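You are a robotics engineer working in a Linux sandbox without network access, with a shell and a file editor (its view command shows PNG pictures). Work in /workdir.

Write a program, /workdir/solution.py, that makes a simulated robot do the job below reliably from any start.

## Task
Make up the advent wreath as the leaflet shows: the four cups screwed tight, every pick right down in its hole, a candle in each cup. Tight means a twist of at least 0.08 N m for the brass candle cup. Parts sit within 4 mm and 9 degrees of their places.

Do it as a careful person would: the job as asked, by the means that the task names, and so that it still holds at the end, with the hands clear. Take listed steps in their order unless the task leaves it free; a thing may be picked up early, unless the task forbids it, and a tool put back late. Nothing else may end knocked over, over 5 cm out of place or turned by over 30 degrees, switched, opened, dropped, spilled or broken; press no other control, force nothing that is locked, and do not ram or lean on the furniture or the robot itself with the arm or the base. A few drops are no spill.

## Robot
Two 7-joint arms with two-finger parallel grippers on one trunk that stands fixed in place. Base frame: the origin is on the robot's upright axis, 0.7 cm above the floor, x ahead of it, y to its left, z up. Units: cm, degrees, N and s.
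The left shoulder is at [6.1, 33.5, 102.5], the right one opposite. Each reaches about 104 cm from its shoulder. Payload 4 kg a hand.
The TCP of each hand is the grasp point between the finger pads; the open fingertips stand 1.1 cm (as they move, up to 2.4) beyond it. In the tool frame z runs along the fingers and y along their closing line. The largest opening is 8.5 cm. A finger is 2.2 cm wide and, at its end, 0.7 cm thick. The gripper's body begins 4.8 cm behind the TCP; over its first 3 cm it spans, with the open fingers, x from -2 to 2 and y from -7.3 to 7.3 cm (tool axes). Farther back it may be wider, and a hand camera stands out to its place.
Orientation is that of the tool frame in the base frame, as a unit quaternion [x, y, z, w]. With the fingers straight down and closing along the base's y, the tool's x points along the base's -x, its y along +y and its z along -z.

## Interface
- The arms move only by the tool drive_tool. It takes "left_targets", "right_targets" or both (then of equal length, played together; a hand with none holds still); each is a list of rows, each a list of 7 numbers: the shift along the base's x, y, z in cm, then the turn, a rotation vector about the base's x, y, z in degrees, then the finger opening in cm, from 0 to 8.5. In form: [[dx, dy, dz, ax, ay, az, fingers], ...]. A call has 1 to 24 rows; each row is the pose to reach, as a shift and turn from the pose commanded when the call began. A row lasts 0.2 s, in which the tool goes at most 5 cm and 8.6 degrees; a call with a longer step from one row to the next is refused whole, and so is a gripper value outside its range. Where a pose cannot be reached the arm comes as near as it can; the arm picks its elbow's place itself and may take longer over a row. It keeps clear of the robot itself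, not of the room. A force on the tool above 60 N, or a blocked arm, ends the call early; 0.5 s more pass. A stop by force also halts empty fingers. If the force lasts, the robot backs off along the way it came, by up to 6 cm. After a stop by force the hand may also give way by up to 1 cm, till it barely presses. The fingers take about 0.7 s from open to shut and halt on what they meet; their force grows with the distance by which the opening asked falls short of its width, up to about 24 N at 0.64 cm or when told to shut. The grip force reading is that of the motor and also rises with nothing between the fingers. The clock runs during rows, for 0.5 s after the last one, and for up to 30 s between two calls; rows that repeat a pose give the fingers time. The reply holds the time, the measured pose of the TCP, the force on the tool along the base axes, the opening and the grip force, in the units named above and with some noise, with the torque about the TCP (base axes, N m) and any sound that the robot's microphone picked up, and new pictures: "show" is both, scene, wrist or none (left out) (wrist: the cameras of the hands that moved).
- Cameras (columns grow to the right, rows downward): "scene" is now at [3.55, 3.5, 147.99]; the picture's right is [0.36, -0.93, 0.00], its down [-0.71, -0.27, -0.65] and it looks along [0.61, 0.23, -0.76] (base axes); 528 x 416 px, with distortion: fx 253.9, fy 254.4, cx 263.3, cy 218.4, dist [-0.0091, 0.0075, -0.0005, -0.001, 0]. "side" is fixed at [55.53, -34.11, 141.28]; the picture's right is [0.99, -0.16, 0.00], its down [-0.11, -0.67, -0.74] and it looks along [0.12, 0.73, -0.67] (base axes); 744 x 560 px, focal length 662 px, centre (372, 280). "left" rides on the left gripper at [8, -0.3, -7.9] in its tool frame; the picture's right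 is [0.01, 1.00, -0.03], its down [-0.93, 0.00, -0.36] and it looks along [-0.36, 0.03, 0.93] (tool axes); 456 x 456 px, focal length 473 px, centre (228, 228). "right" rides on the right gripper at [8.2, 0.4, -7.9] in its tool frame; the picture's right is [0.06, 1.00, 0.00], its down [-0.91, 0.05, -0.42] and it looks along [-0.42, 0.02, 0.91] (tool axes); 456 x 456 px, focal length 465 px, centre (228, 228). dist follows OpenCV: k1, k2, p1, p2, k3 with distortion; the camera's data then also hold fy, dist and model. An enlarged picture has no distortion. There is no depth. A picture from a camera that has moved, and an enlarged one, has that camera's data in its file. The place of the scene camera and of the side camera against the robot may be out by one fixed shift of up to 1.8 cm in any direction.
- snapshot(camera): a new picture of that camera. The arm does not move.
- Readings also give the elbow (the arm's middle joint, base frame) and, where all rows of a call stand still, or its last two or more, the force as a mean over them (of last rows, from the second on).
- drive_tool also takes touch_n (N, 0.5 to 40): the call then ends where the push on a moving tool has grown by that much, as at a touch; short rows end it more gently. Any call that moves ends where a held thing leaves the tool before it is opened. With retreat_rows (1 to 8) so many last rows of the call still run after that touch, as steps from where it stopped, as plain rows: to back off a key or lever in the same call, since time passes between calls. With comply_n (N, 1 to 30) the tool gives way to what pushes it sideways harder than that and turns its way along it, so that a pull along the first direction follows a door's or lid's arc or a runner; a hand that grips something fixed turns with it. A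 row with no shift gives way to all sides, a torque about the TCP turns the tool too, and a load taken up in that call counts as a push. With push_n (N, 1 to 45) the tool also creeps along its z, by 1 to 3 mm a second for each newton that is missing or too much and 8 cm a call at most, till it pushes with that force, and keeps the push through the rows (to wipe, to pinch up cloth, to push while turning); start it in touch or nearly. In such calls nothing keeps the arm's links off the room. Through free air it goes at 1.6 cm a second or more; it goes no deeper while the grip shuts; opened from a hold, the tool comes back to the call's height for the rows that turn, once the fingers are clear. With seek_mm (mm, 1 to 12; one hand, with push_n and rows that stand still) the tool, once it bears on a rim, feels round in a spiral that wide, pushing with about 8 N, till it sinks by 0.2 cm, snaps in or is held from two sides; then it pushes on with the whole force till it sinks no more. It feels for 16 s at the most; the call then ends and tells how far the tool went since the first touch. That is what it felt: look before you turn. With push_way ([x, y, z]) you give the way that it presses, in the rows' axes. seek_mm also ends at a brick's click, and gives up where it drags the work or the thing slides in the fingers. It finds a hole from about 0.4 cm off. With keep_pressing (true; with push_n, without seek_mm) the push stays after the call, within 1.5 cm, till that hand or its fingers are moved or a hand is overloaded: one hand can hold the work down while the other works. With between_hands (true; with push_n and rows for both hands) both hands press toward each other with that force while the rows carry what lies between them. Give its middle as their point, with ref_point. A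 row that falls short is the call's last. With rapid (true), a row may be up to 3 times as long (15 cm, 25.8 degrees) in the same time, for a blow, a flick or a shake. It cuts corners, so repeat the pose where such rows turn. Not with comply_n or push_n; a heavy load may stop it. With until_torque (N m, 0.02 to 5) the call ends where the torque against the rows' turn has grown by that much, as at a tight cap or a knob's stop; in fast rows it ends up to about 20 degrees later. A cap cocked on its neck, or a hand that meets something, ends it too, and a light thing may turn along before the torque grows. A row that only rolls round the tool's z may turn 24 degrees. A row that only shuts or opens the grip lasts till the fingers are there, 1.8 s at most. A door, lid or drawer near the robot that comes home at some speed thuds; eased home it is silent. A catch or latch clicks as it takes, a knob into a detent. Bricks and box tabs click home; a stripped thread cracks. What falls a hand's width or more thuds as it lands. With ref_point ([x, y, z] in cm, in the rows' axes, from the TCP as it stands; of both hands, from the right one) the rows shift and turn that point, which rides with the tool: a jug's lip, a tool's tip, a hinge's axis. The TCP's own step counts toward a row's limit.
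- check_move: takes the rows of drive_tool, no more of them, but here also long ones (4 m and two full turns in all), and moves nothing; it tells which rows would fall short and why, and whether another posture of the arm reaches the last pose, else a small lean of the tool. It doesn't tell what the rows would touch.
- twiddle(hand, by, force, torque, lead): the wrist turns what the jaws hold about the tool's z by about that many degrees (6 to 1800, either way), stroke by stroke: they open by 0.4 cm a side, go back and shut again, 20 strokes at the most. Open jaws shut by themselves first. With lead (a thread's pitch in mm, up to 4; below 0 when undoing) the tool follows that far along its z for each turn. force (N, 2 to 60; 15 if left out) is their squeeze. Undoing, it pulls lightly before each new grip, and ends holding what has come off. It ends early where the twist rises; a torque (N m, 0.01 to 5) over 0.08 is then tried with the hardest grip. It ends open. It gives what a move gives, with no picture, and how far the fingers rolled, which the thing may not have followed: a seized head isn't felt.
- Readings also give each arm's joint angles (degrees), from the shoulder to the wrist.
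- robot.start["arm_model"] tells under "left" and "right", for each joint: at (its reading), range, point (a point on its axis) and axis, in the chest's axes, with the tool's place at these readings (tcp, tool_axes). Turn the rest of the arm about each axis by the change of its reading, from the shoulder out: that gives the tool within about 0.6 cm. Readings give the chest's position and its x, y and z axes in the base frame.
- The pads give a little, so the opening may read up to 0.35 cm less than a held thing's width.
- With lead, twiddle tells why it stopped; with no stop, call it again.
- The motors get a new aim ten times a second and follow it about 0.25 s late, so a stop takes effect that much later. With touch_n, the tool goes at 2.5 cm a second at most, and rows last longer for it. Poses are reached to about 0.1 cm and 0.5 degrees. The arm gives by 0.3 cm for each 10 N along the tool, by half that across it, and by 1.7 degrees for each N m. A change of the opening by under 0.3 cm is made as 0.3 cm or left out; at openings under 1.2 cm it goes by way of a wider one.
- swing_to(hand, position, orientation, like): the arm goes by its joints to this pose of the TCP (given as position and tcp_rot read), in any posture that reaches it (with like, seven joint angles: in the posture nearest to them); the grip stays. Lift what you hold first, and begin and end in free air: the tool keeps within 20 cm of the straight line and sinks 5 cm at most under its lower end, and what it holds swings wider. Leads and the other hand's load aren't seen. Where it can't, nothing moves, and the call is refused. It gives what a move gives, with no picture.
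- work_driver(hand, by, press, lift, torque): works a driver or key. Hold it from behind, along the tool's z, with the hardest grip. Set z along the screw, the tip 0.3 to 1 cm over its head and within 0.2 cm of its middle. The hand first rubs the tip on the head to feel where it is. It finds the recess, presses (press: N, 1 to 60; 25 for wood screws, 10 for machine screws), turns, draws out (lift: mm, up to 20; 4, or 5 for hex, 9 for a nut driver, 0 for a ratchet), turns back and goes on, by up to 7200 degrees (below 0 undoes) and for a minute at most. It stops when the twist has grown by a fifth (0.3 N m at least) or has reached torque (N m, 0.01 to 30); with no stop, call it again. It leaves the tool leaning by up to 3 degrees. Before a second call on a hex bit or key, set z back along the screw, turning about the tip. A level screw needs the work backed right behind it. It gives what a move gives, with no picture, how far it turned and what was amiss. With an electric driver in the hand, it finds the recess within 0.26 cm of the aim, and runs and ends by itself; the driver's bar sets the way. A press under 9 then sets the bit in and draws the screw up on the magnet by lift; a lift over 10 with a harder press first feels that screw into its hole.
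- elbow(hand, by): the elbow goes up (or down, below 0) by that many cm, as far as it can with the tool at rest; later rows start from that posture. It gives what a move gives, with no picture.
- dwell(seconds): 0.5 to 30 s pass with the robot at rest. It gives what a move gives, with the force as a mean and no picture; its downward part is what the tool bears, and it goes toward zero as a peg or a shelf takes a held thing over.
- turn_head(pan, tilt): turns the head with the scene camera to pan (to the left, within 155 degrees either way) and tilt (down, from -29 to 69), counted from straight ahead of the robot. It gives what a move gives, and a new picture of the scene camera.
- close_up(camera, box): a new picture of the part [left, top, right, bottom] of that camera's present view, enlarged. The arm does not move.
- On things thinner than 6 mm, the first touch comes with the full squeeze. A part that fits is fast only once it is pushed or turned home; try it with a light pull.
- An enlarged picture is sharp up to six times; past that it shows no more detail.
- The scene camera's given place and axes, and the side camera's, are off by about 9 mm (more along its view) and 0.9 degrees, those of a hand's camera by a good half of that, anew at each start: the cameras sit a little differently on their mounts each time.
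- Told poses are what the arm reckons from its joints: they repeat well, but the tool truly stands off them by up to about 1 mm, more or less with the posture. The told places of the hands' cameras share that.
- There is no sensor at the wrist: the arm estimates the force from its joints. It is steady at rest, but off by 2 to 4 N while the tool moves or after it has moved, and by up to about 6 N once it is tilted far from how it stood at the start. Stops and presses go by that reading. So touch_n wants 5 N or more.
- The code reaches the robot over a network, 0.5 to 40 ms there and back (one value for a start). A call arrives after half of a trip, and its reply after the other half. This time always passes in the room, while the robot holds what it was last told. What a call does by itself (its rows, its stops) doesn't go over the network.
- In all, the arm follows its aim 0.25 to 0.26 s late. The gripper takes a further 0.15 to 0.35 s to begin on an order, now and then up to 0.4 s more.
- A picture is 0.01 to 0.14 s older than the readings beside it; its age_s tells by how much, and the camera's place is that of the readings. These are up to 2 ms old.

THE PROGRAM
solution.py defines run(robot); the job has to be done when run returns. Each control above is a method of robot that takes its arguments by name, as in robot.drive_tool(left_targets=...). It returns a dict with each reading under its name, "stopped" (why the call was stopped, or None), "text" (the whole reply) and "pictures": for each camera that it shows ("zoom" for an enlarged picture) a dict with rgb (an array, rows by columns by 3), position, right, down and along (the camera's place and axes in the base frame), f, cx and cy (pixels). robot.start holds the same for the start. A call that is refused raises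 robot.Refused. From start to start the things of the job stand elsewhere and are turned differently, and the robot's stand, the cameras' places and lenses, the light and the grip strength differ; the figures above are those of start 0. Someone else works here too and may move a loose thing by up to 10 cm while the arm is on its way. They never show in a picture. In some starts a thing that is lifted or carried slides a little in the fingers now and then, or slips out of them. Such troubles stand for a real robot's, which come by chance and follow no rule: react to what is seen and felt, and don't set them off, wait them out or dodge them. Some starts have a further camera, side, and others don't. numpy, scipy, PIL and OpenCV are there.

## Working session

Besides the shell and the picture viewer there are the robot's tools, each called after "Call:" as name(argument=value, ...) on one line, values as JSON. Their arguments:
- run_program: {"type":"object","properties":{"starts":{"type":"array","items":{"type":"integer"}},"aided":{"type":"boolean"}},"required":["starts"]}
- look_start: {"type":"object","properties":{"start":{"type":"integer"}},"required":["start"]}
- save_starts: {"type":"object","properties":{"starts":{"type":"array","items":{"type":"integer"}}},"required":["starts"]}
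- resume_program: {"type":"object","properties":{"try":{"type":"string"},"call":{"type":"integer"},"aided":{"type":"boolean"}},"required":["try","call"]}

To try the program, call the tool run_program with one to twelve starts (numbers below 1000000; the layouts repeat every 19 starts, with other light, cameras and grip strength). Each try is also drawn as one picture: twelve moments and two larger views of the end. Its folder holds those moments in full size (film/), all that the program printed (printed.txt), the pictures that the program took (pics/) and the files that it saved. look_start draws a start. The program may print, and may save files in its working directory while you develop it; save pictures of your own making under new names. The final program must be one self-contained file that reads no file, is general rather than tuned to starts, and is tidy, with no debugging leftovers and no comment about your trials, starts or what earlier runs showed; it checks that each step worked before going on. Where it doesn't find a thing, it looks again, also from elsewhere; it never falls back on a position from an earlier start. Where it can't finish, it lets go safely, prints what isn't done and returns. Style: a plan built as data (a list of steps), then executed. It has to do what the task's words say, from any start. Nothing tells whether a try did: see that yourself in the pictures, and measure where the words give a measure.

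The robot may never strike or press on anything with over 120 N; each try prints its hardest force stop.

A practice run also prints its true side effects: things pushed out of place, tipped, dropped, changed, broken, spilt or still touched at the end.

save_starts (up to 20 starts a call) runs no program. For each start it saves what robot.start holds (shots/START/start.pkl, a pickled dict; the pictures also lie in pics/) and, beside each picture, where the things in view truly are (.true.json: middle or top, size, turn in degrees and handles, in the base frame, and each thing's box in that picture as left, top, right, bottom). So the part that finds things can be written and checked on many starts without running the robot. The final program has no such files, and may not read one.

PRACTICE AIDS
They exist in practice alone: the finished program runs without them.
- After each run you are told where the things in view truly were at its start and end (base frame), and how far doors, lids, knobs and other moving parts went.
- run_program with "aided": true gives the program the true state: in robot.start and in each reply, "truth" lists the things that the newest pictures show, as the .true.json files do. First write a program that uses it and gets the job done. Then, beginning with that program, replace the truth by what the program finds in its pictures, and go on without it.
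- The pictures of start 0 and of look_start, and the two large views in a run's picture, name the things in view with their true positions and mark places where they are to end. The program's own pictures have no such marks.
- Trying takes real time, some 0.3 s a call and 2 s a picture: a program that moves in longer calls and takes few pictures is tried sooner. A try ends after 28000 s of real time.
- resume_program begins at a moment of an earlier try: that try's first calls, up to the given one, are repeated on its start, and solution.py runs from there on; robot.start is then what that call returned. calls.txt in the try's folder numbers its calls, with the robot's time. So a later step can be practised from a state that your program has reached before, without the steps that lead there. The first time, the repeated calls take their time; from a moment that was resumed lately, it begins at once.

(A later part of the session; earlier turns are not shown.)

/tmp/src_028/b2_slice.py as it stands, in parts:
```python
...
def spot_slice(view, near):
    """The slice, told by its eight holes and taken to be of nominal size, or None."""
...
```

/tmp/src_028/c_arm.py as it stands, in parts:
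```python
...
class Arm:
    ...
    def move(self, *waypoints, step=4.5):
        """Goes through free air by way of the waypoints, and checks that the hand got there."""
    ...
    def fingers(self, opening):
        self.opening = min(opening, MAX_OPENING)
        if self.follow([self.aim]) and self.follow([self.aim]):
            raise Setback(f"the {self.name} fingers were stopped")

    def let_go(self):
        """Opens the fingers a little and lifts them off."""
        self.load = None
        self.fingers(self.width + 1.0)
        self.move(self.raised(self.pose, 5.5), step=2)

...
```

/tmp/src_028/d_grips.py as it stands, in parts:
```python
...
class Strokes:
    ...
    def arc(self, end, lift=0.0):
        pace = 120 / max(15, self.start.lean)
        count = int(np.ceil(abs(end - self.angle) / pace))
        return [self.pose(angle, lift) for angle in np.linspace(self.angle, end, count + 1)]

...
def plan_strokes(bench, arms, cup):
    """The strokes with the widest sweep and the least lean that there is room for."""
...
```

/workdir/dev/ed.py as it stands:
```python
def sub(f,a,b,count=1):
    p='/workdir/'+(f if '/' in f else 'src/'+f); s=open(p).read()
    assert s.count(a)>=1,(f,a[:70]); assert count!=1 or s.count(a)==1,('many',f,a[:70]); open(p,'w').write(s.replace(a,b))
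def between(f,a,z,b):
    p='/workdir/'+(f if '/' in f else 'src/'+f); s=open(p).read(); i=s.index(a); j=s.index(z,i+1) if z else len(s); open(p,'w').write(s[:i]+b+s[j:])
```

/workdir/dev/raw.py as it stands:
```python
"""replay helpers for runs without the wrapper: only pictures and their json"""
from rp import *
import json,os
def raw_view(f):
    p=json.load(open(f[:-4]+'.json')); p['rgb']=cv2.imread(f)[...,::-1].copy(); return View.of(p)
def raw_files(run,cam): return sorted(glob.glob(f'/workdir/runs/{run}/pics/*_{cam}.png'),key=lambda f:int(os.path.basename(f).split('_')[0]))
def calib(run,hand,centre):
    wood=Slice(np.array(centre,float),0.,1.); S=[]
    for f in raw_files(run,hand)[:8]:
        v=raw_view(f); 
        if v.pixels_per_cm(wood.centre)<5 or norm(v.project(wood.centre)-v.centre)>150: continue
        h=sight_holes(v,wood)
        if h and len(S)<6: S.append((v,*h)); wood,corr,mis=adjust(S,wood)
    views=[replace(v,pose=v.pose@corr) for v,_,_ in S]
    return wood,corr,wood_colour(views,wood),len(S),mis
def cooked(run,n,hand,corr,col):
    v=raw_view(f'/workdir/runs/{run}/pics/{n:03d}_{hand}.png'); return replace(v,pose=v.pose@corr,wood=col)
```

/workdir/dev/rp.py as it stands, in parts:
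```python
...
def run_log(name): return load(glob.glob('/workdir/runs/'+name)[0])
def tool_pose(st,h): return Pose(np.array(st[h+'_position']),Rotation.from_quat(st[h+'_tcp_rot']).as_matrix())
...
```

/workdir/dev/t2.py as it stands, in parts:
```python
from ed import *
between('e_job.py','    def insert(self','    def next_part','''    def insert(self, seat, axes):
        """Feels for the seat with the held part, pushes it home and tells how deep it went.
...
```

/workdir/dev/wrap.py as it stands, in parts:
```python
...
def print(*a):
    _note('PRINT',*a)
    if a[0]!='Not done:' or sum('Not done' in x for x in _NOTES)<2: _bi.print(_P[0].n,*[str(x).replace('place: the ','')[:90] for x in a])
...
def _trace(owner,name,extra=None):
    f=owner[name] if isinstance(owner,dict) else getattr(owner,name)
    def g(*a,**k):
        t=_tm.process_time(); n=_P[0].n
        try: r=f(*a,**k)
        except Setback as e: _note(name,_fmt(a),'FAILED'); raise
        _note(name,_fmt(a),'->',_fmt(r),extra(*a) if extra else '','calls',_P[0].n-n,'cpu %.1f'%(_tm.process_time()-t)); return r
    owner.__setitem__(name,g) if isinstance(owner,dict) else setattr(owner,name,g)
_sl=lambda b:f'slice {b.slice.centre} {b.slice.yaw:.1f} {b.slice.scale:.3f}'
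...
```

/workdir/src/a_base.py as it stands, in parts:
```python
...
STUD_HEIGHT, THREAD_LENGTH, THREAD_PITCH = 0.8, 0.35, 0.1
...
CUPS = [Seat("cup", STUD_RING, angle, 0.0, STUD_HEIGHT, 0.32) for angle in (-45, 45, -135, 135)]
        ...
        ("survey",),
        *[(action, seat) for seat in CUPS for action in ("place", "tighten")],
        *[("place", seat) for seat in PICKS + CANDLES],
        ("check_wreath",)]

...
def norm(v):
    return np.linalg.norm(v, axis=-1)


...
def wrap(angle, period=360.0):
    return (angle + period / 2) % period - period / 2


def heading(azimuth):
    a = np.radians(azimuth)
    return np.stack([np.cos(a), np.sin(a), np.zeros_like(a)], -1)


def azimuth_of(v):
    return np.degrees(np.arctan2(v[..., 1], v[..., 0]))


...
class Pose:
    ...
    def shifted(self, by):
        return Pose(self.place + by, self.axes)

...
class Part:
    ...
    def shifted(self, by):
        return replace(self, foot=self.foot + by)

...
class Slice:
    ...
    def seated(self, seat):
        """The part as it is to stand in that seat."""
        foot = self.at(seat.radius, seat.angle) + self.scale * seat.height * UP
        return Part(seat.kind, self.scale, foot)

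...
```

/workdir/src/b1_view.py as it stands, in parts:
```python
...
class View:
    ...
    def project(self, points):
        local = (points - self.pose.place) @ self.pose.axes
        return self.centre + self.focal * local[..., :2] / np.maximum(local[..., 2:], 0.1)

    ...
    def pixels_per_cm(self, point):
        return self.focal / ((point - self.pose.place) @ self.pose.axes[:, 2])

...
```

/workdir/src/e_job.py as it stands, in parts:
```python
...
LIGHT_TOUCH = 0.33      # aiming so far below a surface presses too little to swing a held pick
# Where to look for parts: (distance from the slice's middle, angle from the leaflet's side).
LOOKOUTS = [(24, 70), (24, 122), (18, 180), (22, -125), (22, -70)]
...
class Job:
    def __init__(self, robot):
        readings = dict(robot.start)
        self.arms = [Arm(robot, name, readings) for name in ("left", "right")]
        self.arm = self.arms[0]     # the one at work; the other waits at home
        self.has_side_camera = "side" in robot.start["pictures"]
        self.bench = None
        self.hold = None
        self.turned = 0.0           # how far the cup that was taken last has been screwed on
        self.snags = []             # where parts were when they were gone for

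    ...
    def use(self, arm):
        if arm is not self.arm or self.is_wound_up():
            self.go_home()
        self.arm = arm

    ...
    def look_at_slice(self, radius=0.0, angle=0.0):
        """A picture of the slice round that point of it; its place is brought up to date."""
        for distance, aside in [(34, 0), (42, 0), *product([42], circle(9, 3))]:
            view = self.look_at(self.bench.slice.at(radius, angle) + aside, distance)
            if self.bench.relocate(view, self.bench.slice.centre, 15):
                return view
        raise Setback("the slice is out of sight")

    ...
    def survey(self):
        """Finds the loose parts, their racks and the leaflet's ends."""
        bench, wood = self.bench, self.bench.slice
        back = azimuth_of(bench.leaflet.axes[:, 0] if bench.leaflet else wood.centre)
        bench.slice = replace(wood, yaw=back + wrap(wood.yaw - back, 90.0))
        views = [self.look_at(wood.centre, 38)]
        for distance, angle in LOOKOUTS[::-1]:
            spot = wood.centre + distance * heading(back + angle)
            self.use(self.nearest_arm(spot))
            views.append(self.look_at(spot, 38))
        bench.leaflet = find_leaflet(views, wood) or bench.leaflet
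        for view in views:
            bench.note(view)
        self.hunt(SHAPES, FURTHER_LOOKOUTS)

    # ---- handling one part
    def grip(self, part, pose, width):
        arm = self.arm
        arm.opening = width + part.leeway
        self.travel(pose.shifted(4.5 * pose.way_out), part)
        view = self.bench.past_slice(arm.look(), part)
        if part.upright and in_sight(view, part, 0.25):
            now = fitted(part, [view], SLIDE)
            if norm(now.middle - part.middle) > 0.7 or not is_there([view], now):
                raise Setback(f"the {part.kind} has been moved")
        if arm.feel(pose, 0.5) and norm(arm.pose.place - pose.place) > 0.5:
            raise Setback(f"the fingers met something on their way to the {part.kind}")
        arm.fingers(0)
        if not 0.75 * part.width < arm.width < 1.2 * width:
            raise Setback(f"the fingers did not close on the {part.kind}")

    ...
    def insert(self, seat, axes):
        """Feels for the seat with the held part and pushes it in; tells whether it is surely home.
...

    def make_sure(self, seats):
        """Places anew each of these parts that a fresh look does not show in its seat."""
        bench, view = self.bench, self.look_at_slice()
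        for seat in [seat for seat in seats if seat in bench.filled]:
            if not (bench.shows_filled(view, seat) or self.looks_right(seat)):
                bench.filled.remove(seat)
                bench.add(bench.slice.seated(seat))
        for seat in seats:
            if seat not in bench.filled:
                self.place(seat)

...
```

```bash
cd /workdir/dev && cat > t_turn.py <<'E'
"""t_turn.py RUN : last calls of each tightening"""
from rp import *
for run in sys.argv[1:]:
    L=run_log(run); ns=[n for n,l in enumerate(L) if 'run_down' in l['stack']]
    groups=np.split(ns,np.nonzero(np.diff(ns)>1)[0]+1); print(run)
    for g in groups:
        out=[]
        for n in g[-22:]:
            l=L[n]; h=l['mark']['arm']; st=l['state']; P=tool_pose(st,h); T=l['reply'].get('truth') or st.get('truth') or []
            y=[t['yaw'] for t in T if 'large' in t['name']]; c=[t for t in T if 'cup' in t['name'] and norm(np.array(t['centre'])-P.place)<4]
            tag='P' if 'stands_fast' in l['stack'] else 'R' if 'regrip' in l['stack'] else 'T'
            out.append(f"{tag}{azimuth_of(P.axes[:,0]):.0f} w{st[h+'_width']:.2f} t{st[h+'_wrist_torque'][2]:.2f} s{y[0]:.0f}"+(f" c{c[0]['yaw']:.0f}" if c else '')+('!' if l['reply'].get('stopped') else '') if tag!='R' else 'R')
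        print(' ',g[-1],f'lean {P.lean:.0f} grip {st[h+"_grip_force"]}',' | '.join(out))
E
python3 t_turn.py 021_start80 021_start83 025_start108; cat > /tmp/y.py <<'E'
import sys; sys.path.insert(0,'/workdir/dev')
from raw import *
for run,c in (('028_start121',[72.3,2.3,78.1]),('028_start127',[67.1,-11,79.3])):
  out=[]
  for h in ('left','right'):
    wood,corr,col,n,mis=calib(run,h,c)
    for f in raw_files(run,h):
        k=int(os.path.basename(f).split('_')[0])
        if k>560 or k<40: continue
        v=cooked(run,k,h,corr,col)
        if norm(v.project(wood.centre)-v.centre)<90 and v.pixels_per_cm(wood.centre)<15:
            s=spot_slice(v,wood.centre)
            if s: out.append((k,round(wrap(s.yaw-wood.yaw,90.)),(s.centre[:2]-wood.centre[:2]).round(1).tolist()))
  print(run,wood.scale,sorted(out))
E
python3 /tmp/y.py
```

```text
021_start80
  156 lean 30 grip 38.3 R | R | P33 w2.56 t0.29 s-68 c138 | P28 w2.56 t0.19 s-68 c133 | P23 w2.56 t0.16 s-68 c128 | P18 w2.56 t0.08 s-68 c123 | P13 w2.56 t0.22 s-68 c119 | P8 w2.56 t0.07 s-68 c114 | P3 w2.56 t-0.12 s-68 c109 | P-2 w2.56 t-0.04 s-68 c104 | P-7 w2.56 t0.24 s-68 c98 | T-82 w2.56 t0.15 s-68 c24 | R | R | R | R | P33 w2.64 t0.37 s-68 c20 | P28 w2.59 t0.14 s-68 c20 | P23 w2.56 t0.19 s-68 c20 | P19 w2.52 t0.52 s-69 c19 | P14 w2.56 t0.51 s-72 c16 | P9 w2.56 t0.50 s-75 c12
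  240 lean 10 grip 39.1 R | R | R | P50 w2.59 t0.06 s-75 c149 | P45 w2.59 t0.09 s-75 c144 | P39 w2.59 t0.01 s-75 c138 | P34 w2.59 t0.04 s-75 c133 | P29 w2.59 t0.07 s-75 c129 | P25 w2.59 t0.17 s-75 c124 | P20 w2.59 t0.19 s-75 c119 | P14 w2.59 t0.09 s-75 c114 | P9 w2.59 t0.09 s-75 c108 | T-80 w2.52 t-0.11 s-78 c30! | R | R | R | P51 w2.64 t0.48 s-77 c29 | P46 w2.64 t0.35 s-77 c29 | P40 w2.64 t0.20 s-77 c29 | P35 w2.59 t0.30 s-77 c29 | P31 w2.52 t0.34 s-77 c29 | P26 w2.56 t0.67 s-77 c29
  306 lean 0 grip 38.4 R | R | R | R | T-79 w2.52 t0.02 s-77 c29 | T-158 w2.52 t0.04 s-77 c-50 | R | R | R | R | P98 w2.59 t0.07 s-77 c-54 | P93 w2.59 t0.17 s-77 c-59 | P88 w2.59 t0.09 s-77 c-64 | P83 w2.59 t0.00 s-77 c-69 | P77 w2.59 t0.00 s-77 c-75 | P73 w2.59 t0.03 s-77 c-79 | P68 w2.59 t0.19 s-77 c-84 | P62 w2.59 t0.05 s-77 c-90 | P57 w2.59 t0.19 s-77 c-95 | T-90 w2.56 t0.09 s-78 c128! | P-94 w2.56 t0.55 s-78 c125 | P-99 w2.59 t0.69 s-79 c124
  385 lean 0 grip 38.9 P85 w2.64 t-0.08 s-80 | P80 w2.64 t0.01 s-80 | P75 w2.59 t0.04 s-80 | P70 w2.59 t-0.06 s-80 | P65 w2.59 t-0.05 s-80 | T54 w2.59 t-0.02 s-80! | P49 w2.59 t0.07 s-80 | P44 w2.59 t0.06 s-80 | P39 w2.59 t0.09 s-80 | P34 w2.59 t-0.01 s-80 | P29 w2.59 t0.03 s-80 | P24 w2.59 t0.15 s-80 | P19 w2.59 t-0.09 s-80 | P14 w2.59 t0.05 s-80 | P9 w2.59 t0.02 s-80 | T-69 w2.59 t-0.06 s-79! | P-74 w2.59 t0.12 s-79 | P-79 w2.56 t0.14 s-79 | P-84 w2.56 t0.04 s-79 | P-89 w2.52 t0.51 s-79 | P-93 w2.56 t0.54 s-79 | P-98 w2.59 t0.55 s-80
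021_start83
  158 lean 30 grip 40.7 P-5 w2.49 t-0.12 s23 c176 | P-10 w2.49 t-0.04 s23 c171 | P-15 w2.49 t-0.11 s23 c166 | P-20 w2.49 t-0.10 s23 c161 | P-25 w2.49 t-0.04 s23 c156 | P-30 w2.49 t0.09 s23 c151 | T-64 w2.49 t0.04 s23 c116 | R | R | R | P10 w2.53 t-0.10 s23 c111 | P5 w2.53 t-0.06 s23 c106 | P0 w2.53 t0.01 s23 c104 | P-5 w2.49 t0.05 s23 c100 | P-10 w2.49 t0.24 s23 c95 | P-15 w2.49 t0.24 s23 c91 | P-20 w2.49 t0.18 s23 c86 | P-24 w2.49 t0.21 s23 c83 | P-29 w2.49 t0.23 s21 c81 | P-34 w2.53 t0.29 s18 c78 | P-39 w2.53 t0.35 s16 c75 | P-44 w2.55 t0.32 s16 c75
  263 lean 25 grip 40.6 P-5 w2.55 t0.05 s16 c-126 | T-79 w2.55 t-0.02 s16 c160 | R | R | R | R | P35 w2.55 t0.13 s16 c154 | P31 w2.55 t-0.01 s16 c149 | P26 w2.55 t0.06 s16 c144 | P21 w2.55 t0.08 s16 c139 | P16 w2.55 t-0.06 s16 c134 | P11 w2.55 t-0.12 s16 c129 | P6 w2.55 t0.01 s16 c124 | P1 w2.55 t0.04 s16 c119 | P-5 w2.55 t0.06 s16 c114 | T-32 w2.60 t-0.19 s16 c94! | P-37 w2.60 t0.21 s16 c91 | P-42 w2.55 t-0.01 s16 c91 | P-47 w2.53 t-0.06 s16 c91 | P-52 w2.49 t0.26 s16 c91 | P-56 w2.49 t0.64 s16 c90 | P-61 w2.55 t0.41 s16 c90
  354 lean 10 grip 40.5 R | T-44 w2.53 t-0.07 s15 c-110 | R | R | R | T-44 w2.55 t0.15 s15 c109 | R | R | R | P91 w2.55 t-0.02 s15 c104 | P86 w2.55 t0.11 s15 c99 | P81 w2.55 t-0.01 s15 c94 | P76 w2.55 t-0.03 s15 c89 | P71 w2.55 t0.01 s15 c84 | P66 w2.55 t0.00 s15 c79 | P61 w2.55 t0.00 s15 c74 | P56 w2.55 t0.06 s15 c69 | P51 w2.55 t0.16 s15 c64 | T10 w2.49 t-0.05 s13 c48! | P6 w2.49 t0.35 s12 c45 | P1 w2.53 t0.36 s11 c43 | P-4 w2.55 t0.52 s11 c43
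  426 lean 0 grip 41.4 R | R | R | R | P102 w2.60 t0.08 s11 | P97 w2.60 t0.08 s11 | P92 w2.60 t0.06 s11 | P87 w2.60 t0.01 s11 | P81 w2.60 t0.13 s11 | P77 w2.60 t0.15 s11 | P72 w2.60 t0.13 s11 | P67 w2.60 t0.06 s11 | P62 w2.60 t0.00 s11 | T-13 w2.60 t-0.02 s11! | P-18 w2.60 t0.29 s11 | P-23 w2.60 t0.26 s11 | P-28 w2.60 t0.22 s11 | P-33 w2.55 t0.17 s11 | P-38 w2.53 t-0.04 s11 | P-43 w2.49 t0.26 s11 | P-47 w2.49 t0.53 s11 | P-52 w2.55 t0.52 s11
025_start108
  143 lean 0 grip 43.3 P18 w2.59 t-0.18 s-97 c39 | P13 w2.59 t-0.01 s-97 c34 | P8 w2.59 t0.16 s-97 c29 | P3 w2.59 t-0.09 s-97 c23 | T-10 w2.59 t-0.03 s-97 c11! | P-15 w2.59 t-0.10 s-97 c6 | P-20 w2.59 t-0.14 s-97 c1 | P-25 w2.59 t-0.07 s-97 c-4 | P-30 w2.59 t-0.21 s-97 c-9 | P-35 w2.59 t0.01 s-97 c-14 | P-40 w2.59 t-0.04 s-97 c-19 | P-45 w2.59 t0.04 s-97 c-24 | P-50 w2.59 t-0.02 s-97 c-29 | P-55 w2.59 t-0.06 s-97 c-34 | T-80 w2.59 t-0.23 s-97 c-59! | R | R | R | R | P140 w2.59 t0.38 s-97 c-62 | P135 w2.64 t0.35 s-97 c-62 | P130 w2.59 t0.23 s-97 c-62
  259 lean 15 grip 43.8 P42 w2.52 t0.13 s-97 c39 | P37 w2.52 t0.01 s-97 c34 | T-38 w2.52 t0.03 s-97 c-41 | R | R | R | P77 w2.59 t0.22 s-97 c-46 | P72 w2.59 t0.04 s-97 c-51 | P67 w2.59 t-0.03 s-97 c-56 | P62 w2.59 t-0.06 s-97 c-61 | P57 w2.59 t-0.15 s-97 c-66 | P52 w2.59 t-0.03 s-97 c-71 | P47 w2.59 t0.14 s-97 c-76 | P42 w2.59 t0.34 s-97 c-81 | P37 w2.59 t0.32 s-97 c-86 | P32 w2.59 t0.41 s-97 c-90 | P27 w2.59 t0.20 s-97 c-90 | P22 w2.56 t0.00 s-97 c-90 | T18 w2.52 t-0.06 s-99 c-88! | P14 w2.52 t0.40 s-99 c-92 | P10 w2.52 t0.45 s-101 c-95 | P5 w2.56 t0.28 s-103 c-96
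  343 lean 1 grip 44.0 P104 w2.52 t-0.08 s-103 c-43 | T96 w2.52 t0.02 s-103 c-51! | P92 w2.52 t0.18 s-103 c-55 | P87 w2.52 t0.09 s-103 c-60 | P82 w2.52 t0.07 s-103 c-65 | P77 w2.52 t0.02 s-103 c-70 | P72 w2.52 t-0.03 s-103 c-75 | P67 w2.52 t-0.11 s-103 c-80 | P62 w2.52 t0.23 s-103 c-85 | P57 w2.52 t0.41 s-103 c-90 | P52 w2.52 t0.13 s-103 c-95 | P47 w2.52 t0.04 s-103 c-100 | T-68 w2.52 t-0.24 s-103 c145! | R | R | R | R | P145 w2.52 t0.25 s-103 c141 | P140 w2.52 t0.23 s-103 c137 | P135 w2.52 t0.30 s-103 c134 | P131 w2.52 t0.52 s-104 c133 | P125 w2.56 t0.55 s-106 c131
  435 lean 0 grip 43.4 P32 w2.59 t-0.02 s-106 | P27 w2.59 t-0.03 s-106 | P22 w2.59 t-0.13 s-106 | P17 w2.59 t-0.03 s-106 | T-19 w2.59 t0.06 s-106! | P-24 w2.59 t-0.11 s-106 | P-29 w2.59 t-0.05 s-106 | P-34 w2.59 t-0.01 s-106 | P-39 w2.59 t0.04 s-106 | P-44 w2.59 t-0.06 s-106 | P-49 w2.59 t0.01 s-106 | P-54 w2.59 t0.06 s-106 | P-59 w2.59 t0.18 s-106 | P-64 w2.59 t0.06 s-106 | T-87 w2.52 t-0.05 s-107! | R | R | R | R | P153 w2.59 t0.57 s-107 | P148 w2.64 t0.41 s-107 | P143 w2.59 t0.22 s-107
028_start121 0.933388893180224 [(40, 0, [0.0, -0.0]), (102, 0, [-0.2, 0.1]), (104, 0, [0.1, 0.0]), (212, -7, [-0.2, 1.2]), (242, -7, [-0.1, 0.8]), (245, -7, [0.1, 1.1]), (325, -11, [-0.4, 1.2]), (358, -11, [-0.0, 1.4]), (360, -11, [-0.1, 1.2]), (411, -15, [0.2, 1.3]), (428, -15, [-0.1, 1.2]), (471, -15, [0.3, 0.9]), (473, -15, [0.1, 1.1]), (518, -19, [-0.2, 1.0]), (547, -19, [-0.5, 1.1])]
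028_start127 0.9352813974594506 [(40, 0, [-0.1, 0.1]), (89, 0, [-0.2, 0.3]), (91, 0, [-0.1, 0.1]), (145, -5, [0.1, 0.5]), (177, -5, [-0.0, 0.2]), (179, -5, [0.2, 0.2]), (248, -10, [-0.2, 0.5]), (264, -10, [0.0, 0.5]), (295, -10, [0.2, 0.7]), (298, -10, [-0.0, 0.6]), (359, -14, [0.3, 0.6]), (389, -14, [0.2, 0.3]), (391, -14, [0.1, 0.6]), (444, -17, [0.1, 0.4]), (473, -17, [-0.1, 0.6]), (507, -17, [0.2, 0.5]), (515, -17, [-0.0, 0.6])]
```

```bash
cd /workdir/dev && python3 - <<'E'
from ed import *
sub('a_base.py','''for action in ("place", "tighten")],
''','''for action in ("place", "tighten")],
        ("straighten_slice",),
''')
sub('e_job.py','''# Where to look for parts:''','''MOST_DRIFT = 18         # of the slice's turn, before it is nudged back
# Where to look for parts:''')
sub('e_job.py','''        self.hold = None
''','''        self.first_yaw = None       # how the slice lay before anything was done to it
        self.hold = None
''')
sub('e_job.py','''        bench.slice = replace(wood, yaw=back + wrap(wood.yaw - back, 90.0))
''','''        self.first_yaw = back + wrap(wood.yaw - back, 90.0)
        bench.slice = replace(wood, yaw=self.first_yaw)
''')
sub('e_job.py','''    def grip(self, part, pose, width):
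        arm = self.arm
''','''    def straddle(self, part, pose, width):
        """Brings the open fingers down round the part."""
        arm = self.arm
''')
sub('e_job.py','''        arm.fingers(0)
        if not 0.75 * part.width < arm.width < 1.2 * width:
''','''
    def grip(self, part, pose, width):
        self.straddle(part, pose, width)
        self.arm.fingers(0)
        if not 0.75 * part.width < self.arm.width < 1.2 * width:
''')
sub('e_job.py','''    def make_sure(self, seats):''','''    def straighten_slice(self):
        """Nudges the slice back if it has turned along with its cups; a grip might loosen them."""
        for seat in CUPS[1:] + CUPS[:1]:
            wood = self.bench.slice
            if self.first_yaw - wood.yaw < MOST_DRIFT:
                break
            cup = wood.seated(replace(seat, height=THREAD_LENGTH))
            strokes = plan_strokes(self.bench, self.arms, cup)
            onward = heading(wood.yaw + seat.angle + 90)
            pose = max(strokes.arc(strokes.sweep), key=lambda pose: abs(pose.axes[:, 1] @ onward))
            way = pose.axes[:, 1] * np.sign(pose.axes[:, 1] @ onward)
            self.use(strokes.arm)
            self.straddle(cup, pose, cup.width)
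            self.arm.move(pose.shifted(2.6 * way), pose.shifted(1.9 * way), step=0.3)
            self.arm.let_go()
            self.look_at_slice()

    def make_sure(self, seats):''')
E
cat > x_drift.py <<'E'
MOST_DRIFT = -12
_trace(Job,'straighten_slice',lambda j:_sl(j.bench))
E
cd .. && ./build.sh && python3 dev/lint.py && ./build.sh dev/wrap.py dev/x_drift.py
```

```text
1875 solution.py
undefined set()
unused ['run']
long []
1945 solution.py
```

```bash
cd /workdir/dev && export OMP_NUM_THREADS=1 OPENBLAS_NUM_THREADS=1; (nohup sh -c 'SRC=/tmp/src_028 python3 t_insp.py old_rest cup,boxwood,candle; python3 t_insp.py n3 cup,boxwood,candle,ball,cone' > /tmp/insp_all.txt 2>&1 &) ; echo started
```

```text
started
```

Call:
run_program(starts=[117,121,127,123,125,88], aided=true)

```text
start 117: the program ran to its end; ended at 1506 s after 749 calls; force stops 0; side effects: none; picture: runs/029_start117/film.png
truly, at the start (base frame, cm): large birch slice middle [66.4, 12.4, 76.4], turned -97.0 degrees; tall red candle middle [52.6, 37.4, 79.8], turned -5.0 degrees; tall red candle middle [59.6, 40.1, 79.8], turned 131.0 degrees; tall red candle middle [66.5, 42.8, 79.8], turned 44.0 degrees; tall red candle middle [73.5, 45.5, 79.8], turned 168.0 degrees; silver ball pick middle [54.1, 26.2, 76.8], turned 105.0 degrees; boxwood pick middle [56.6, -10.3, 76.8], turned -41.0 degrees; frosted cone pick middle [60.8, 29.4, 77.1], turned -45.0 degrees; boxwood pick middle [64.9, -10.8, 76.8], turned 92.0 degrees; silver ball pick middle [67.5, 32.6, 76.8], turned -113.0 degrees; boxwood pick middle [73.2, -11.4, 76.8], turned 143.0 degrees; frosted cone pick middle [74.3, 35.8, 77.1], turned -33.0 degrees; boxwood pick middle [81.5, -11.9, 76.8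], turned 60.0 degrees; brass candle cup middle [46.8, 26.3, 75.0], turned 178.0 degrees; brass candle cup middle [49.8, 15.7, 75.0], turned -56.0 degrees; brass candle cup middle [53.1, 3.6, 75.0], turned -85.0 degrees
truly, at the end (base frame, cm): large birch slice middle [65.9, 12.1, 76.4], turned -83.0 degrees; tall red candle middle [72.3, 7.1, 85.7], turned -31.0 degrees; tall red candle middle [71.0, 18.5, 85.7], turned 113.0 degrees; tall red candle middle [60.9, 5.8, 85.7], turned 8.0 degrees; tall red candle middle [59.6, 17.2, 85.7], turned 141.0 degrees; silver ball pick middle [66.3, 8.9, 79.4], turned 123.0 degrees; boxwood pick middle [74.8, 13.2, 79.4], turned -32.0 degrees; frosted cone pick middle [69.2, 12.6, 79.7], turned -63.0 degrees; boxwood pick middle [64.9, 21.0, 79.4], turned 75.0 degrees; silver ball pick middle [65.6, 15.5, 79.4], turned -105.0 degrees; boxwood pick middle [67.0, 3.3, 79.4], turned -163.0 degrees; frosted cone pick middle [62.7, 11.7, 79.7], turned -50.0 degrees; boxwood pick middle [57.1, 11.1, 79.4], turned 78.0 degrees; brass candle cup middle [60.9, 5.8, 80.3], turned -8.0 degrees; brass candle cup middle [72.3, 7.1, 80.3], turned 137.0 degrees; brass candle cup middle [71.0, 18.5, 80.3], turned 107.0 degrees
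749 The wreath is made up.
real 1217 cpu 92

start 121: the program ran to its end; ended at 1698 s after 817 calls; force stops 0; side effects: none; picture: runs/029_start121/film.png
truly, at the start (base frame, cm): large birch slice middle [72.3, 2.3, 75.8], turned 24.0 degrees; tall red candle middle [56.1, 29.8, 78.8], turned -123.0 degrees; tall red candle middle [62.5, 29.0, 78.8], turned -73.0 degrees; tall red candle middle [68.9, 28.1, 78.8], turned -19.0 degrees; tall red candle middle [75.3, 27.3, 78.8], turned 169.0 degrees; silver ball pick middle [55.7, 20.9, 76.2], turned 74.0 degrees; boxwood pick middle [59.4, -21.7, 76.2], turned -46.0 degrees; frosted cone pick middle [62.1, 19.8, 76.5], turned -167.0 degrees; boxwood pick middle [66.7, -21.6, 76.2], turned 174.0 degrees; silver ball pick middle [68.5, 18.7, 76.2], turned 168.0 degrees; boxwood pick middle [73.9, -21.5, 76.2], turned 151.0 degrees; frosted cone pick middle [74.9, 17.6, 76.5], turned -14.0 degrees; boxwood pick middle [81.1, -21.3, 76.2], turned 72.0 degrees; brass candle cup middle [55.3, 9.4, 74.6], turned -87.0 degrees; brass candle cup middle [57.8, 1.2, 74.6], turned -114.0 degrees; brass candle cup middle [55.8, -3.8, 74.6], turned -82.0 degrees
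truly, at the end (base frame, cm): large birch slice middle [73.0, 5.2, 75.8], turned 10.0 degrees; tall red candle middle [78.8, 1.2, 84.0], turned -140.0 degrees; tall red candle middle [77.1, 10.9, 84.0], turned -83.0 degrees; tall red candle middle [68.9, -0.6, 84.0], turned -37.0 degrees; tall red candle middle [67.2, 9.2, 84.0], turned 151.0 degrees; silver ball pick middle [73.5, 2.3, 78.5], turned 12.0 degrees; boxwood pick middle [80.7, 6.6, 78.5], turned -35.0 degrees; frosted cone pick middle [75.8, 5.6, 78.7], turned -153.0 degrees; boxwood pick middle [71.6, 12.8, 78.5], turned -138.0 degrees; silver ball pick middle [72.5, 7.9, 78.5], turned -156.0 degrees; boxwood pick middle [74.4, -2.5, 78.5], turned -145.0 degrees; frosted cone pick middle [70.2, 4.7, 78.7], turned 14.0 degrees; boxwood pick middle [65.3, 3.8, 78.5], turned 82.0 degrees; brass candle cup middle [77.0, 10.9, 79.3], turned 99.0 degrees; brass candle cup middle [67.2, 9.2, 79.3], turned 94.0 degrees; brass candle cup middle [78.8, 1.2, 79.3], turned 66.0 degrees
817 The wreath is made up.
real 1376 cpu 90

start 127: the program ran to its end; ended at 1687 s after 834 calls; force stops 0; side effects: none; picture: runs/029_start127/film.png
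truly, at the start (base frame, cm): large birch slice middle [67.1, -11.0, 77.0], turned -98.0 degrees; tall red candle middle [59.6, 19.2, 80.0], turned -137.0 degrees; tall red candle middle [66.2, 18.6, 80.0], turned -133.0 degrees; tall red candle middle [72.7, 18.0, 80.0], turned -82.0 degrees; tall red candle middle [79.3, 17.3, 80.0], turned -177.0 degrees; silver ball pick middle [60.3, 8.8, 77.4], turned 24.0 degrees; boxwood pick middle [50.6, -29.8, 77.4], turned -90.0 degrees; frosted cone pick middle [66.8, 8.1, 77.7], turned -5.0 degrees; boxwood pick middle [57.9, -30.8, 77.4], turned -161.0 degrees; silver ball pick middle [73.4, 7.3, 77.4], turned -123.0 degrees; boxwood pick middle [65.2, -31.7, 77.4], turned -52.0 degrees; frosted cone pick middle [79.9, 6.6, 77.7], turned -114.0 degrees; boxwood pick middle [72.4, -32.7, 77.4], turned 130.0 degrees; brass candle cup middle [53.5, 7.2, 75.7], turned -146.0 degrees; brass candle cup middle [53.1, -0.2, 75.7], turned -109.0 degrees; brass candle cup middle [53.2, -8.0, 75.7], turned 65.0 degrees
truly, at the end (base frame, cm): large birch slice middle [66.9, -10.4, 77.0], turned -95.0 degrees; tall red candle middle [71.6, -15.8, 85.2], turned -164.0 degrees; tall red candle middle [72.3, -5.7, 85.2], turned -151.0 degrees; tall red candle middle [61.4, -15.0, 85.2], turned -110.0 degrees; tall red candle middle [62.3, -4.9, 85.2], turned 165.0 degrees; silver ball pick middle [66.7, -13.3, 79.6], turned -21.0 degrees; boxwood pick middle [74.8, -11.0, 79.6], turned -78.0 degrees; frosted cone pick middle [69.8, -10.6, 79.9], turned -16.0 degrees; boxwood pick middle [67.5, -2.5, 79.6], turned -116.0 degrees; silver ball pick middle [67.1, -7.5, 79.6], turned -70.0 degrees; boxwood pick middle [66.3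, -18.2, 79.6], turned 28.0 degrees; frosted cone pick middle [64.0, -10.2, 79.9], turned -153.0 degrees; boxwood pick middle [59.1, -9.8, 79.6], turned 121.0 degrees; brass candle cup middle [62.3, -5.0, 80.5], turned -73.0 degrees; brass candle cup middle [72.4, -5.7, 80.5], turned -41.0 degrees; brass candle cup middle [61.5, -15.0, 80.5], turned 140.0 degrees
53 cup slipped out of the fingers
834 The wreath is made up.
real 1353 cpu 101

start 123: the program ran to its end; ended at 1734 s after 867 calls; force stops 0; side effects: none; picture: runs/029_start123/film.png
truly, at the start (base frame, cm): large birch slice middle [72.8, 24.0, 77.8], turned -87.0 degrees; tall red candle middle [53.7, 45.0, 81.1], turned 89.0 degrees; tall red candle middle [60.1, 48.4, 81.1], turned -100.0 degrees; tall red candle middle [66.5, 51.7, 81.1], turned 79.0 degrees; tall red candle middle [72.9, 55.1, 81.1], turned 31.0 degrees; silver ball pick middle [56.7, 36.5, 78.3], turned -130.0 degrees; boxwood pick middle [63.8, 3.0, 78.3], turned -147.0 degrees; frosted cone pick middle [63.2, 39.7, 78.6], turned 8.0 degrees; boxwood pick middle [71.6, 5.0, 78.3], turned -145.0 degrees; silver ball pick middle [69.7, 42.9, 78.3], turned 64.0 degrees; boxwood pick middle [79.4, 7.1, 78.3], turned -88.0 degrees; frosted cone pick middle [76.2, 46.1, 78.6], turned 139.0 degrees; boxwood pick middle [87.2, 9.1, 78.3], turned 110.0 degrees; brass candle cup middle [53.1, 31.1, 76.5], turned -54.0 degrees; brass candle cup middle [53.1, 23.3, 76.5], turned 57.0 degrees; brass candle cup middle [57.2, 16.6, 76.5], turned 60.0 degrees
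truly, at the end (base frame, cm): large birch slice middle [72.4, 23.5, 77.8], turned -74.0 degrees; tall red candle middle [79.2, 19.7, 86.9], turned 62.0 degrees; tall red candle middle [76.2, 30.4, 86.9], turned -118.0 degrees; tall red candle middle [68.6, 16.6, 86.9], turned 52.0 degrees; tall red candle middle [65.5, 27.3, 86.9], turned 12.0 degrees; silver ball pick middle [73.3, 20.4, 80.8], turned 150.0 degrees; boxwood pick middle [80.7, 25.9, 80.8], turned -138.0 degrees; frosted cone pick middle [75.4, 24.4, 81.1], turned -10.0 degrees; boxwood pick middle [70.0, 31.8, 80.8], turned -171.0 degrees; silver ball pick middle [71.5, 26.5, 80.8], turned 73.0 degrees; boxwood pick middle [74.8, 15.1, 80.8], turned -98.0 degrees; frosted cone pick middle [69.3, 22.6, 81.1], turned 121.0 degrees; boxwood pick middle [64.0, 21.1, 80.8], turned 129.0 degrees; brass candle cup middle [68.6, 16.6, 81.7], turned -26.0 degrees; brass candle cup middle [79.3, 19.7, 81.7], turned 103.0 degrees; brass candle cup middle [76.2, 30.3, 81.7], turned 112.0 degrees
211 cup at 45 degrees may not be right down
867 The wreath is made up.
real 1400 cpu 104

start 125: the program ran to its end; ended at 1714 s after 830 calls; force stops 0; side effects: none; picture: runs/029_start125/film.png
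truly, at the start (base frame, cm): large birch slice middle [75.9, 14.9, 76.6], turned -88.0 degrees; tall red candle middle [53.2, 42.9, 79.9], turned -133.0 degrees; tall red candle middle [60.4, 42.6, 79.9], turned 56.0 degrees; tall red candle middle [67.7, 42.2, 79.9], turned -90.0 degrees; tall red candle middle [74.9, 41.9, 79.9], turned 98.0 degrees; silver ball pick middle [54.1, 30.9, 77.0], turned 29.0 degrees; boxwood pick middle [64.0, -7.8, 77.0], turned -38.0 degrees; frosted cone pick middle [61.3, 31.4, 77.3], turned -155.0 degrees; boxwood pick middle [71.8, -5.7, 77.0], turned -152.0 degrees; silver ball pick middle [68.6, 31.9, 77.0], turned 85.0 degrees; boxwood pick middle [79.6, -3.5, 77.0], turned -14.0 degrees; frosted cone pick middle [75.8, 32.4, 77.3], turned 141.0 degrees; boxwood pick middle [87.4, -1.4, 77.0], turned -108.0 degrees; brass candle cup middle [54.2, 23.1, 75.2], turned -165.0 degrees; brass candle cup middle [56.8, 14.9, 75.2], turned -84.0 degrees; brass candle cup middle [56.7, 8.1, 75.2], turned 97.0 degrees
truly, at the end (base frame, cm): large birch slice middle [76.0, 14.9, 76.6], turned -74.0 degrees; tall red candle middle [82.9, 11.1, 85.7], turned -161.0 degrees; tall red candle middle [79.9, 21.8, 85.7], turned 37.0 degrees; tall red candle middle [72.3, 7.9, 85.7], turned -117.0 degrees; tall red candle middle [69.2, 18.7, 85.7], turned 81.0 degrees; silver ball pick middle [76.9, 11.8, 79.5], turned 47.0 degrees; boxwood pick middle [84.4, 17.3, 79.5], turned -20.0 degrees; frosted cone pick middle [79.1, 15.7, 79.8], turned -168.0 degrees; boxwood pick middle [73.6, 23.2, 79.5], turned -170.0 degrees; silver ball pick middle [75.2, 18.0, 79.5], turned 103.0 degrees; boxwood pick middle [78.4, 6.5, 79.5], turned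 -14.0 degrees; frosted cone pick middle [72.9, 14.0, 79.8], turned 124.0 degrees; boxwood pick middle [67.7, 12.5, 79.5], turned -99.0 degrees; brass candle cup middle [72.2, 8.0, 80.4], turned -81.0 degrees; brass candle cup middle [79.9, 21.8, 80.4], turned 12.0 degrees; brass candle cup middle [82.9, 11.1, 80.4], turned -151.0 degrees
830 The wreath is made up.
real 1376 cpu 84

start 88: the program ran to its end; ended at 1816 s after 894 calls; force stops 0; side effects: none; picture: runs/029_start88/film.png
truly, at the start (base frame, cm): large birch slice middle [70.1, -0.8, 76.6], turned -83.0 degrees; tall red candle middle [58.9, 24.5, 80.1], turned -90.0 degrees; tall red candle middle [66.5, 24.9, 80.1], turned -103.0 degrees; tall red candle middle [74.0, 25.2, 80.1], turned -165.0 degrees; tall red candle middle [81.6, 25.6, 80.1], turned 153.0 degrees; silver ball pick middle [54.4, 17.3, 77.1], turned -53.0 degrees; boxwood pick middle [55.8, -22.9, 77.1], turned -116.0 degrees; frosted cone pick middle [62.0, 17.0, 77.4], turned 153.0 degrees; boxwood pick middle [63.8, -20.1, 77.1], turned -91.0 degrees; silver ball pick middle [69.5, 16.8, 77.1], turned 133.0 degrees; boxwood pick middle [71.7, -17.4, 77.1], turned -50.0 degrees; frosted cone pick middle [77.1, 16.6, 77.4], turned 83.0 degrees; boxwood pick middle [79.7, -14.6, 77.1], turned 131.0 degrees; brass candle cup middle [53.1, 6.2, 75.2], turned 46.0 degrees; brass candle cup middle [51.6, -1.9, 75.2], turned 61.0 degrees; brass candle cup middle [54.8, -7.3, 75.2], turned -87.0 degrees
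truly, at the end (base frame, cm): large birch slice middle [70.5, -0.5, 76.6], turned -69.0 degrees; tall red candle middle [78.1, -3.9, 86.1], turned -118.0 degrees; tall red candle middle [73.8, 7.1, 86.1], turned -121.0 degrees; tall red candle middle [67.2, -8.1, 86.1], turned 168.0 degrees; tall red candle middle [63.1, 2.8, 86.1], turned 125.0 degrees; silver ball pick middle [71.7, -3.7, 79.7], turned -80.0 degrees; boxwood pick middle [78.9, 2.7, 79.7], turned -91.0 degrees; frosted cone pick middle [73.6, 0.7, 80.0], turned 152.0 degrees; boxwood pick middle [67.2, 7.9, 79.7], turned -37.0 degrees; silver ball pick middle [69.3, 2.6, 79.7], turned 79.0 degrees; boxwood pick middle [73.8, -9.0, 79.7], turned -104.0 degrees; frosted cone pick middle [67.4, -1.7, 80.0], turned 66.0 degrees; boxwood pick middle [62.1, -3.9, 79.7], turned 167.0 degrees; brass candle cup middle [73.8, 7.0, 80.6], turned -49.0 degrees; brass candle cup middle [78.0, -3.8, 80.6], turned -52.0 degrees; brass candle cup middle [63.0, 2.7, 80.6], turned 160.0 degrees
894 The wreath is made up.
real 1468 cpu 93
```

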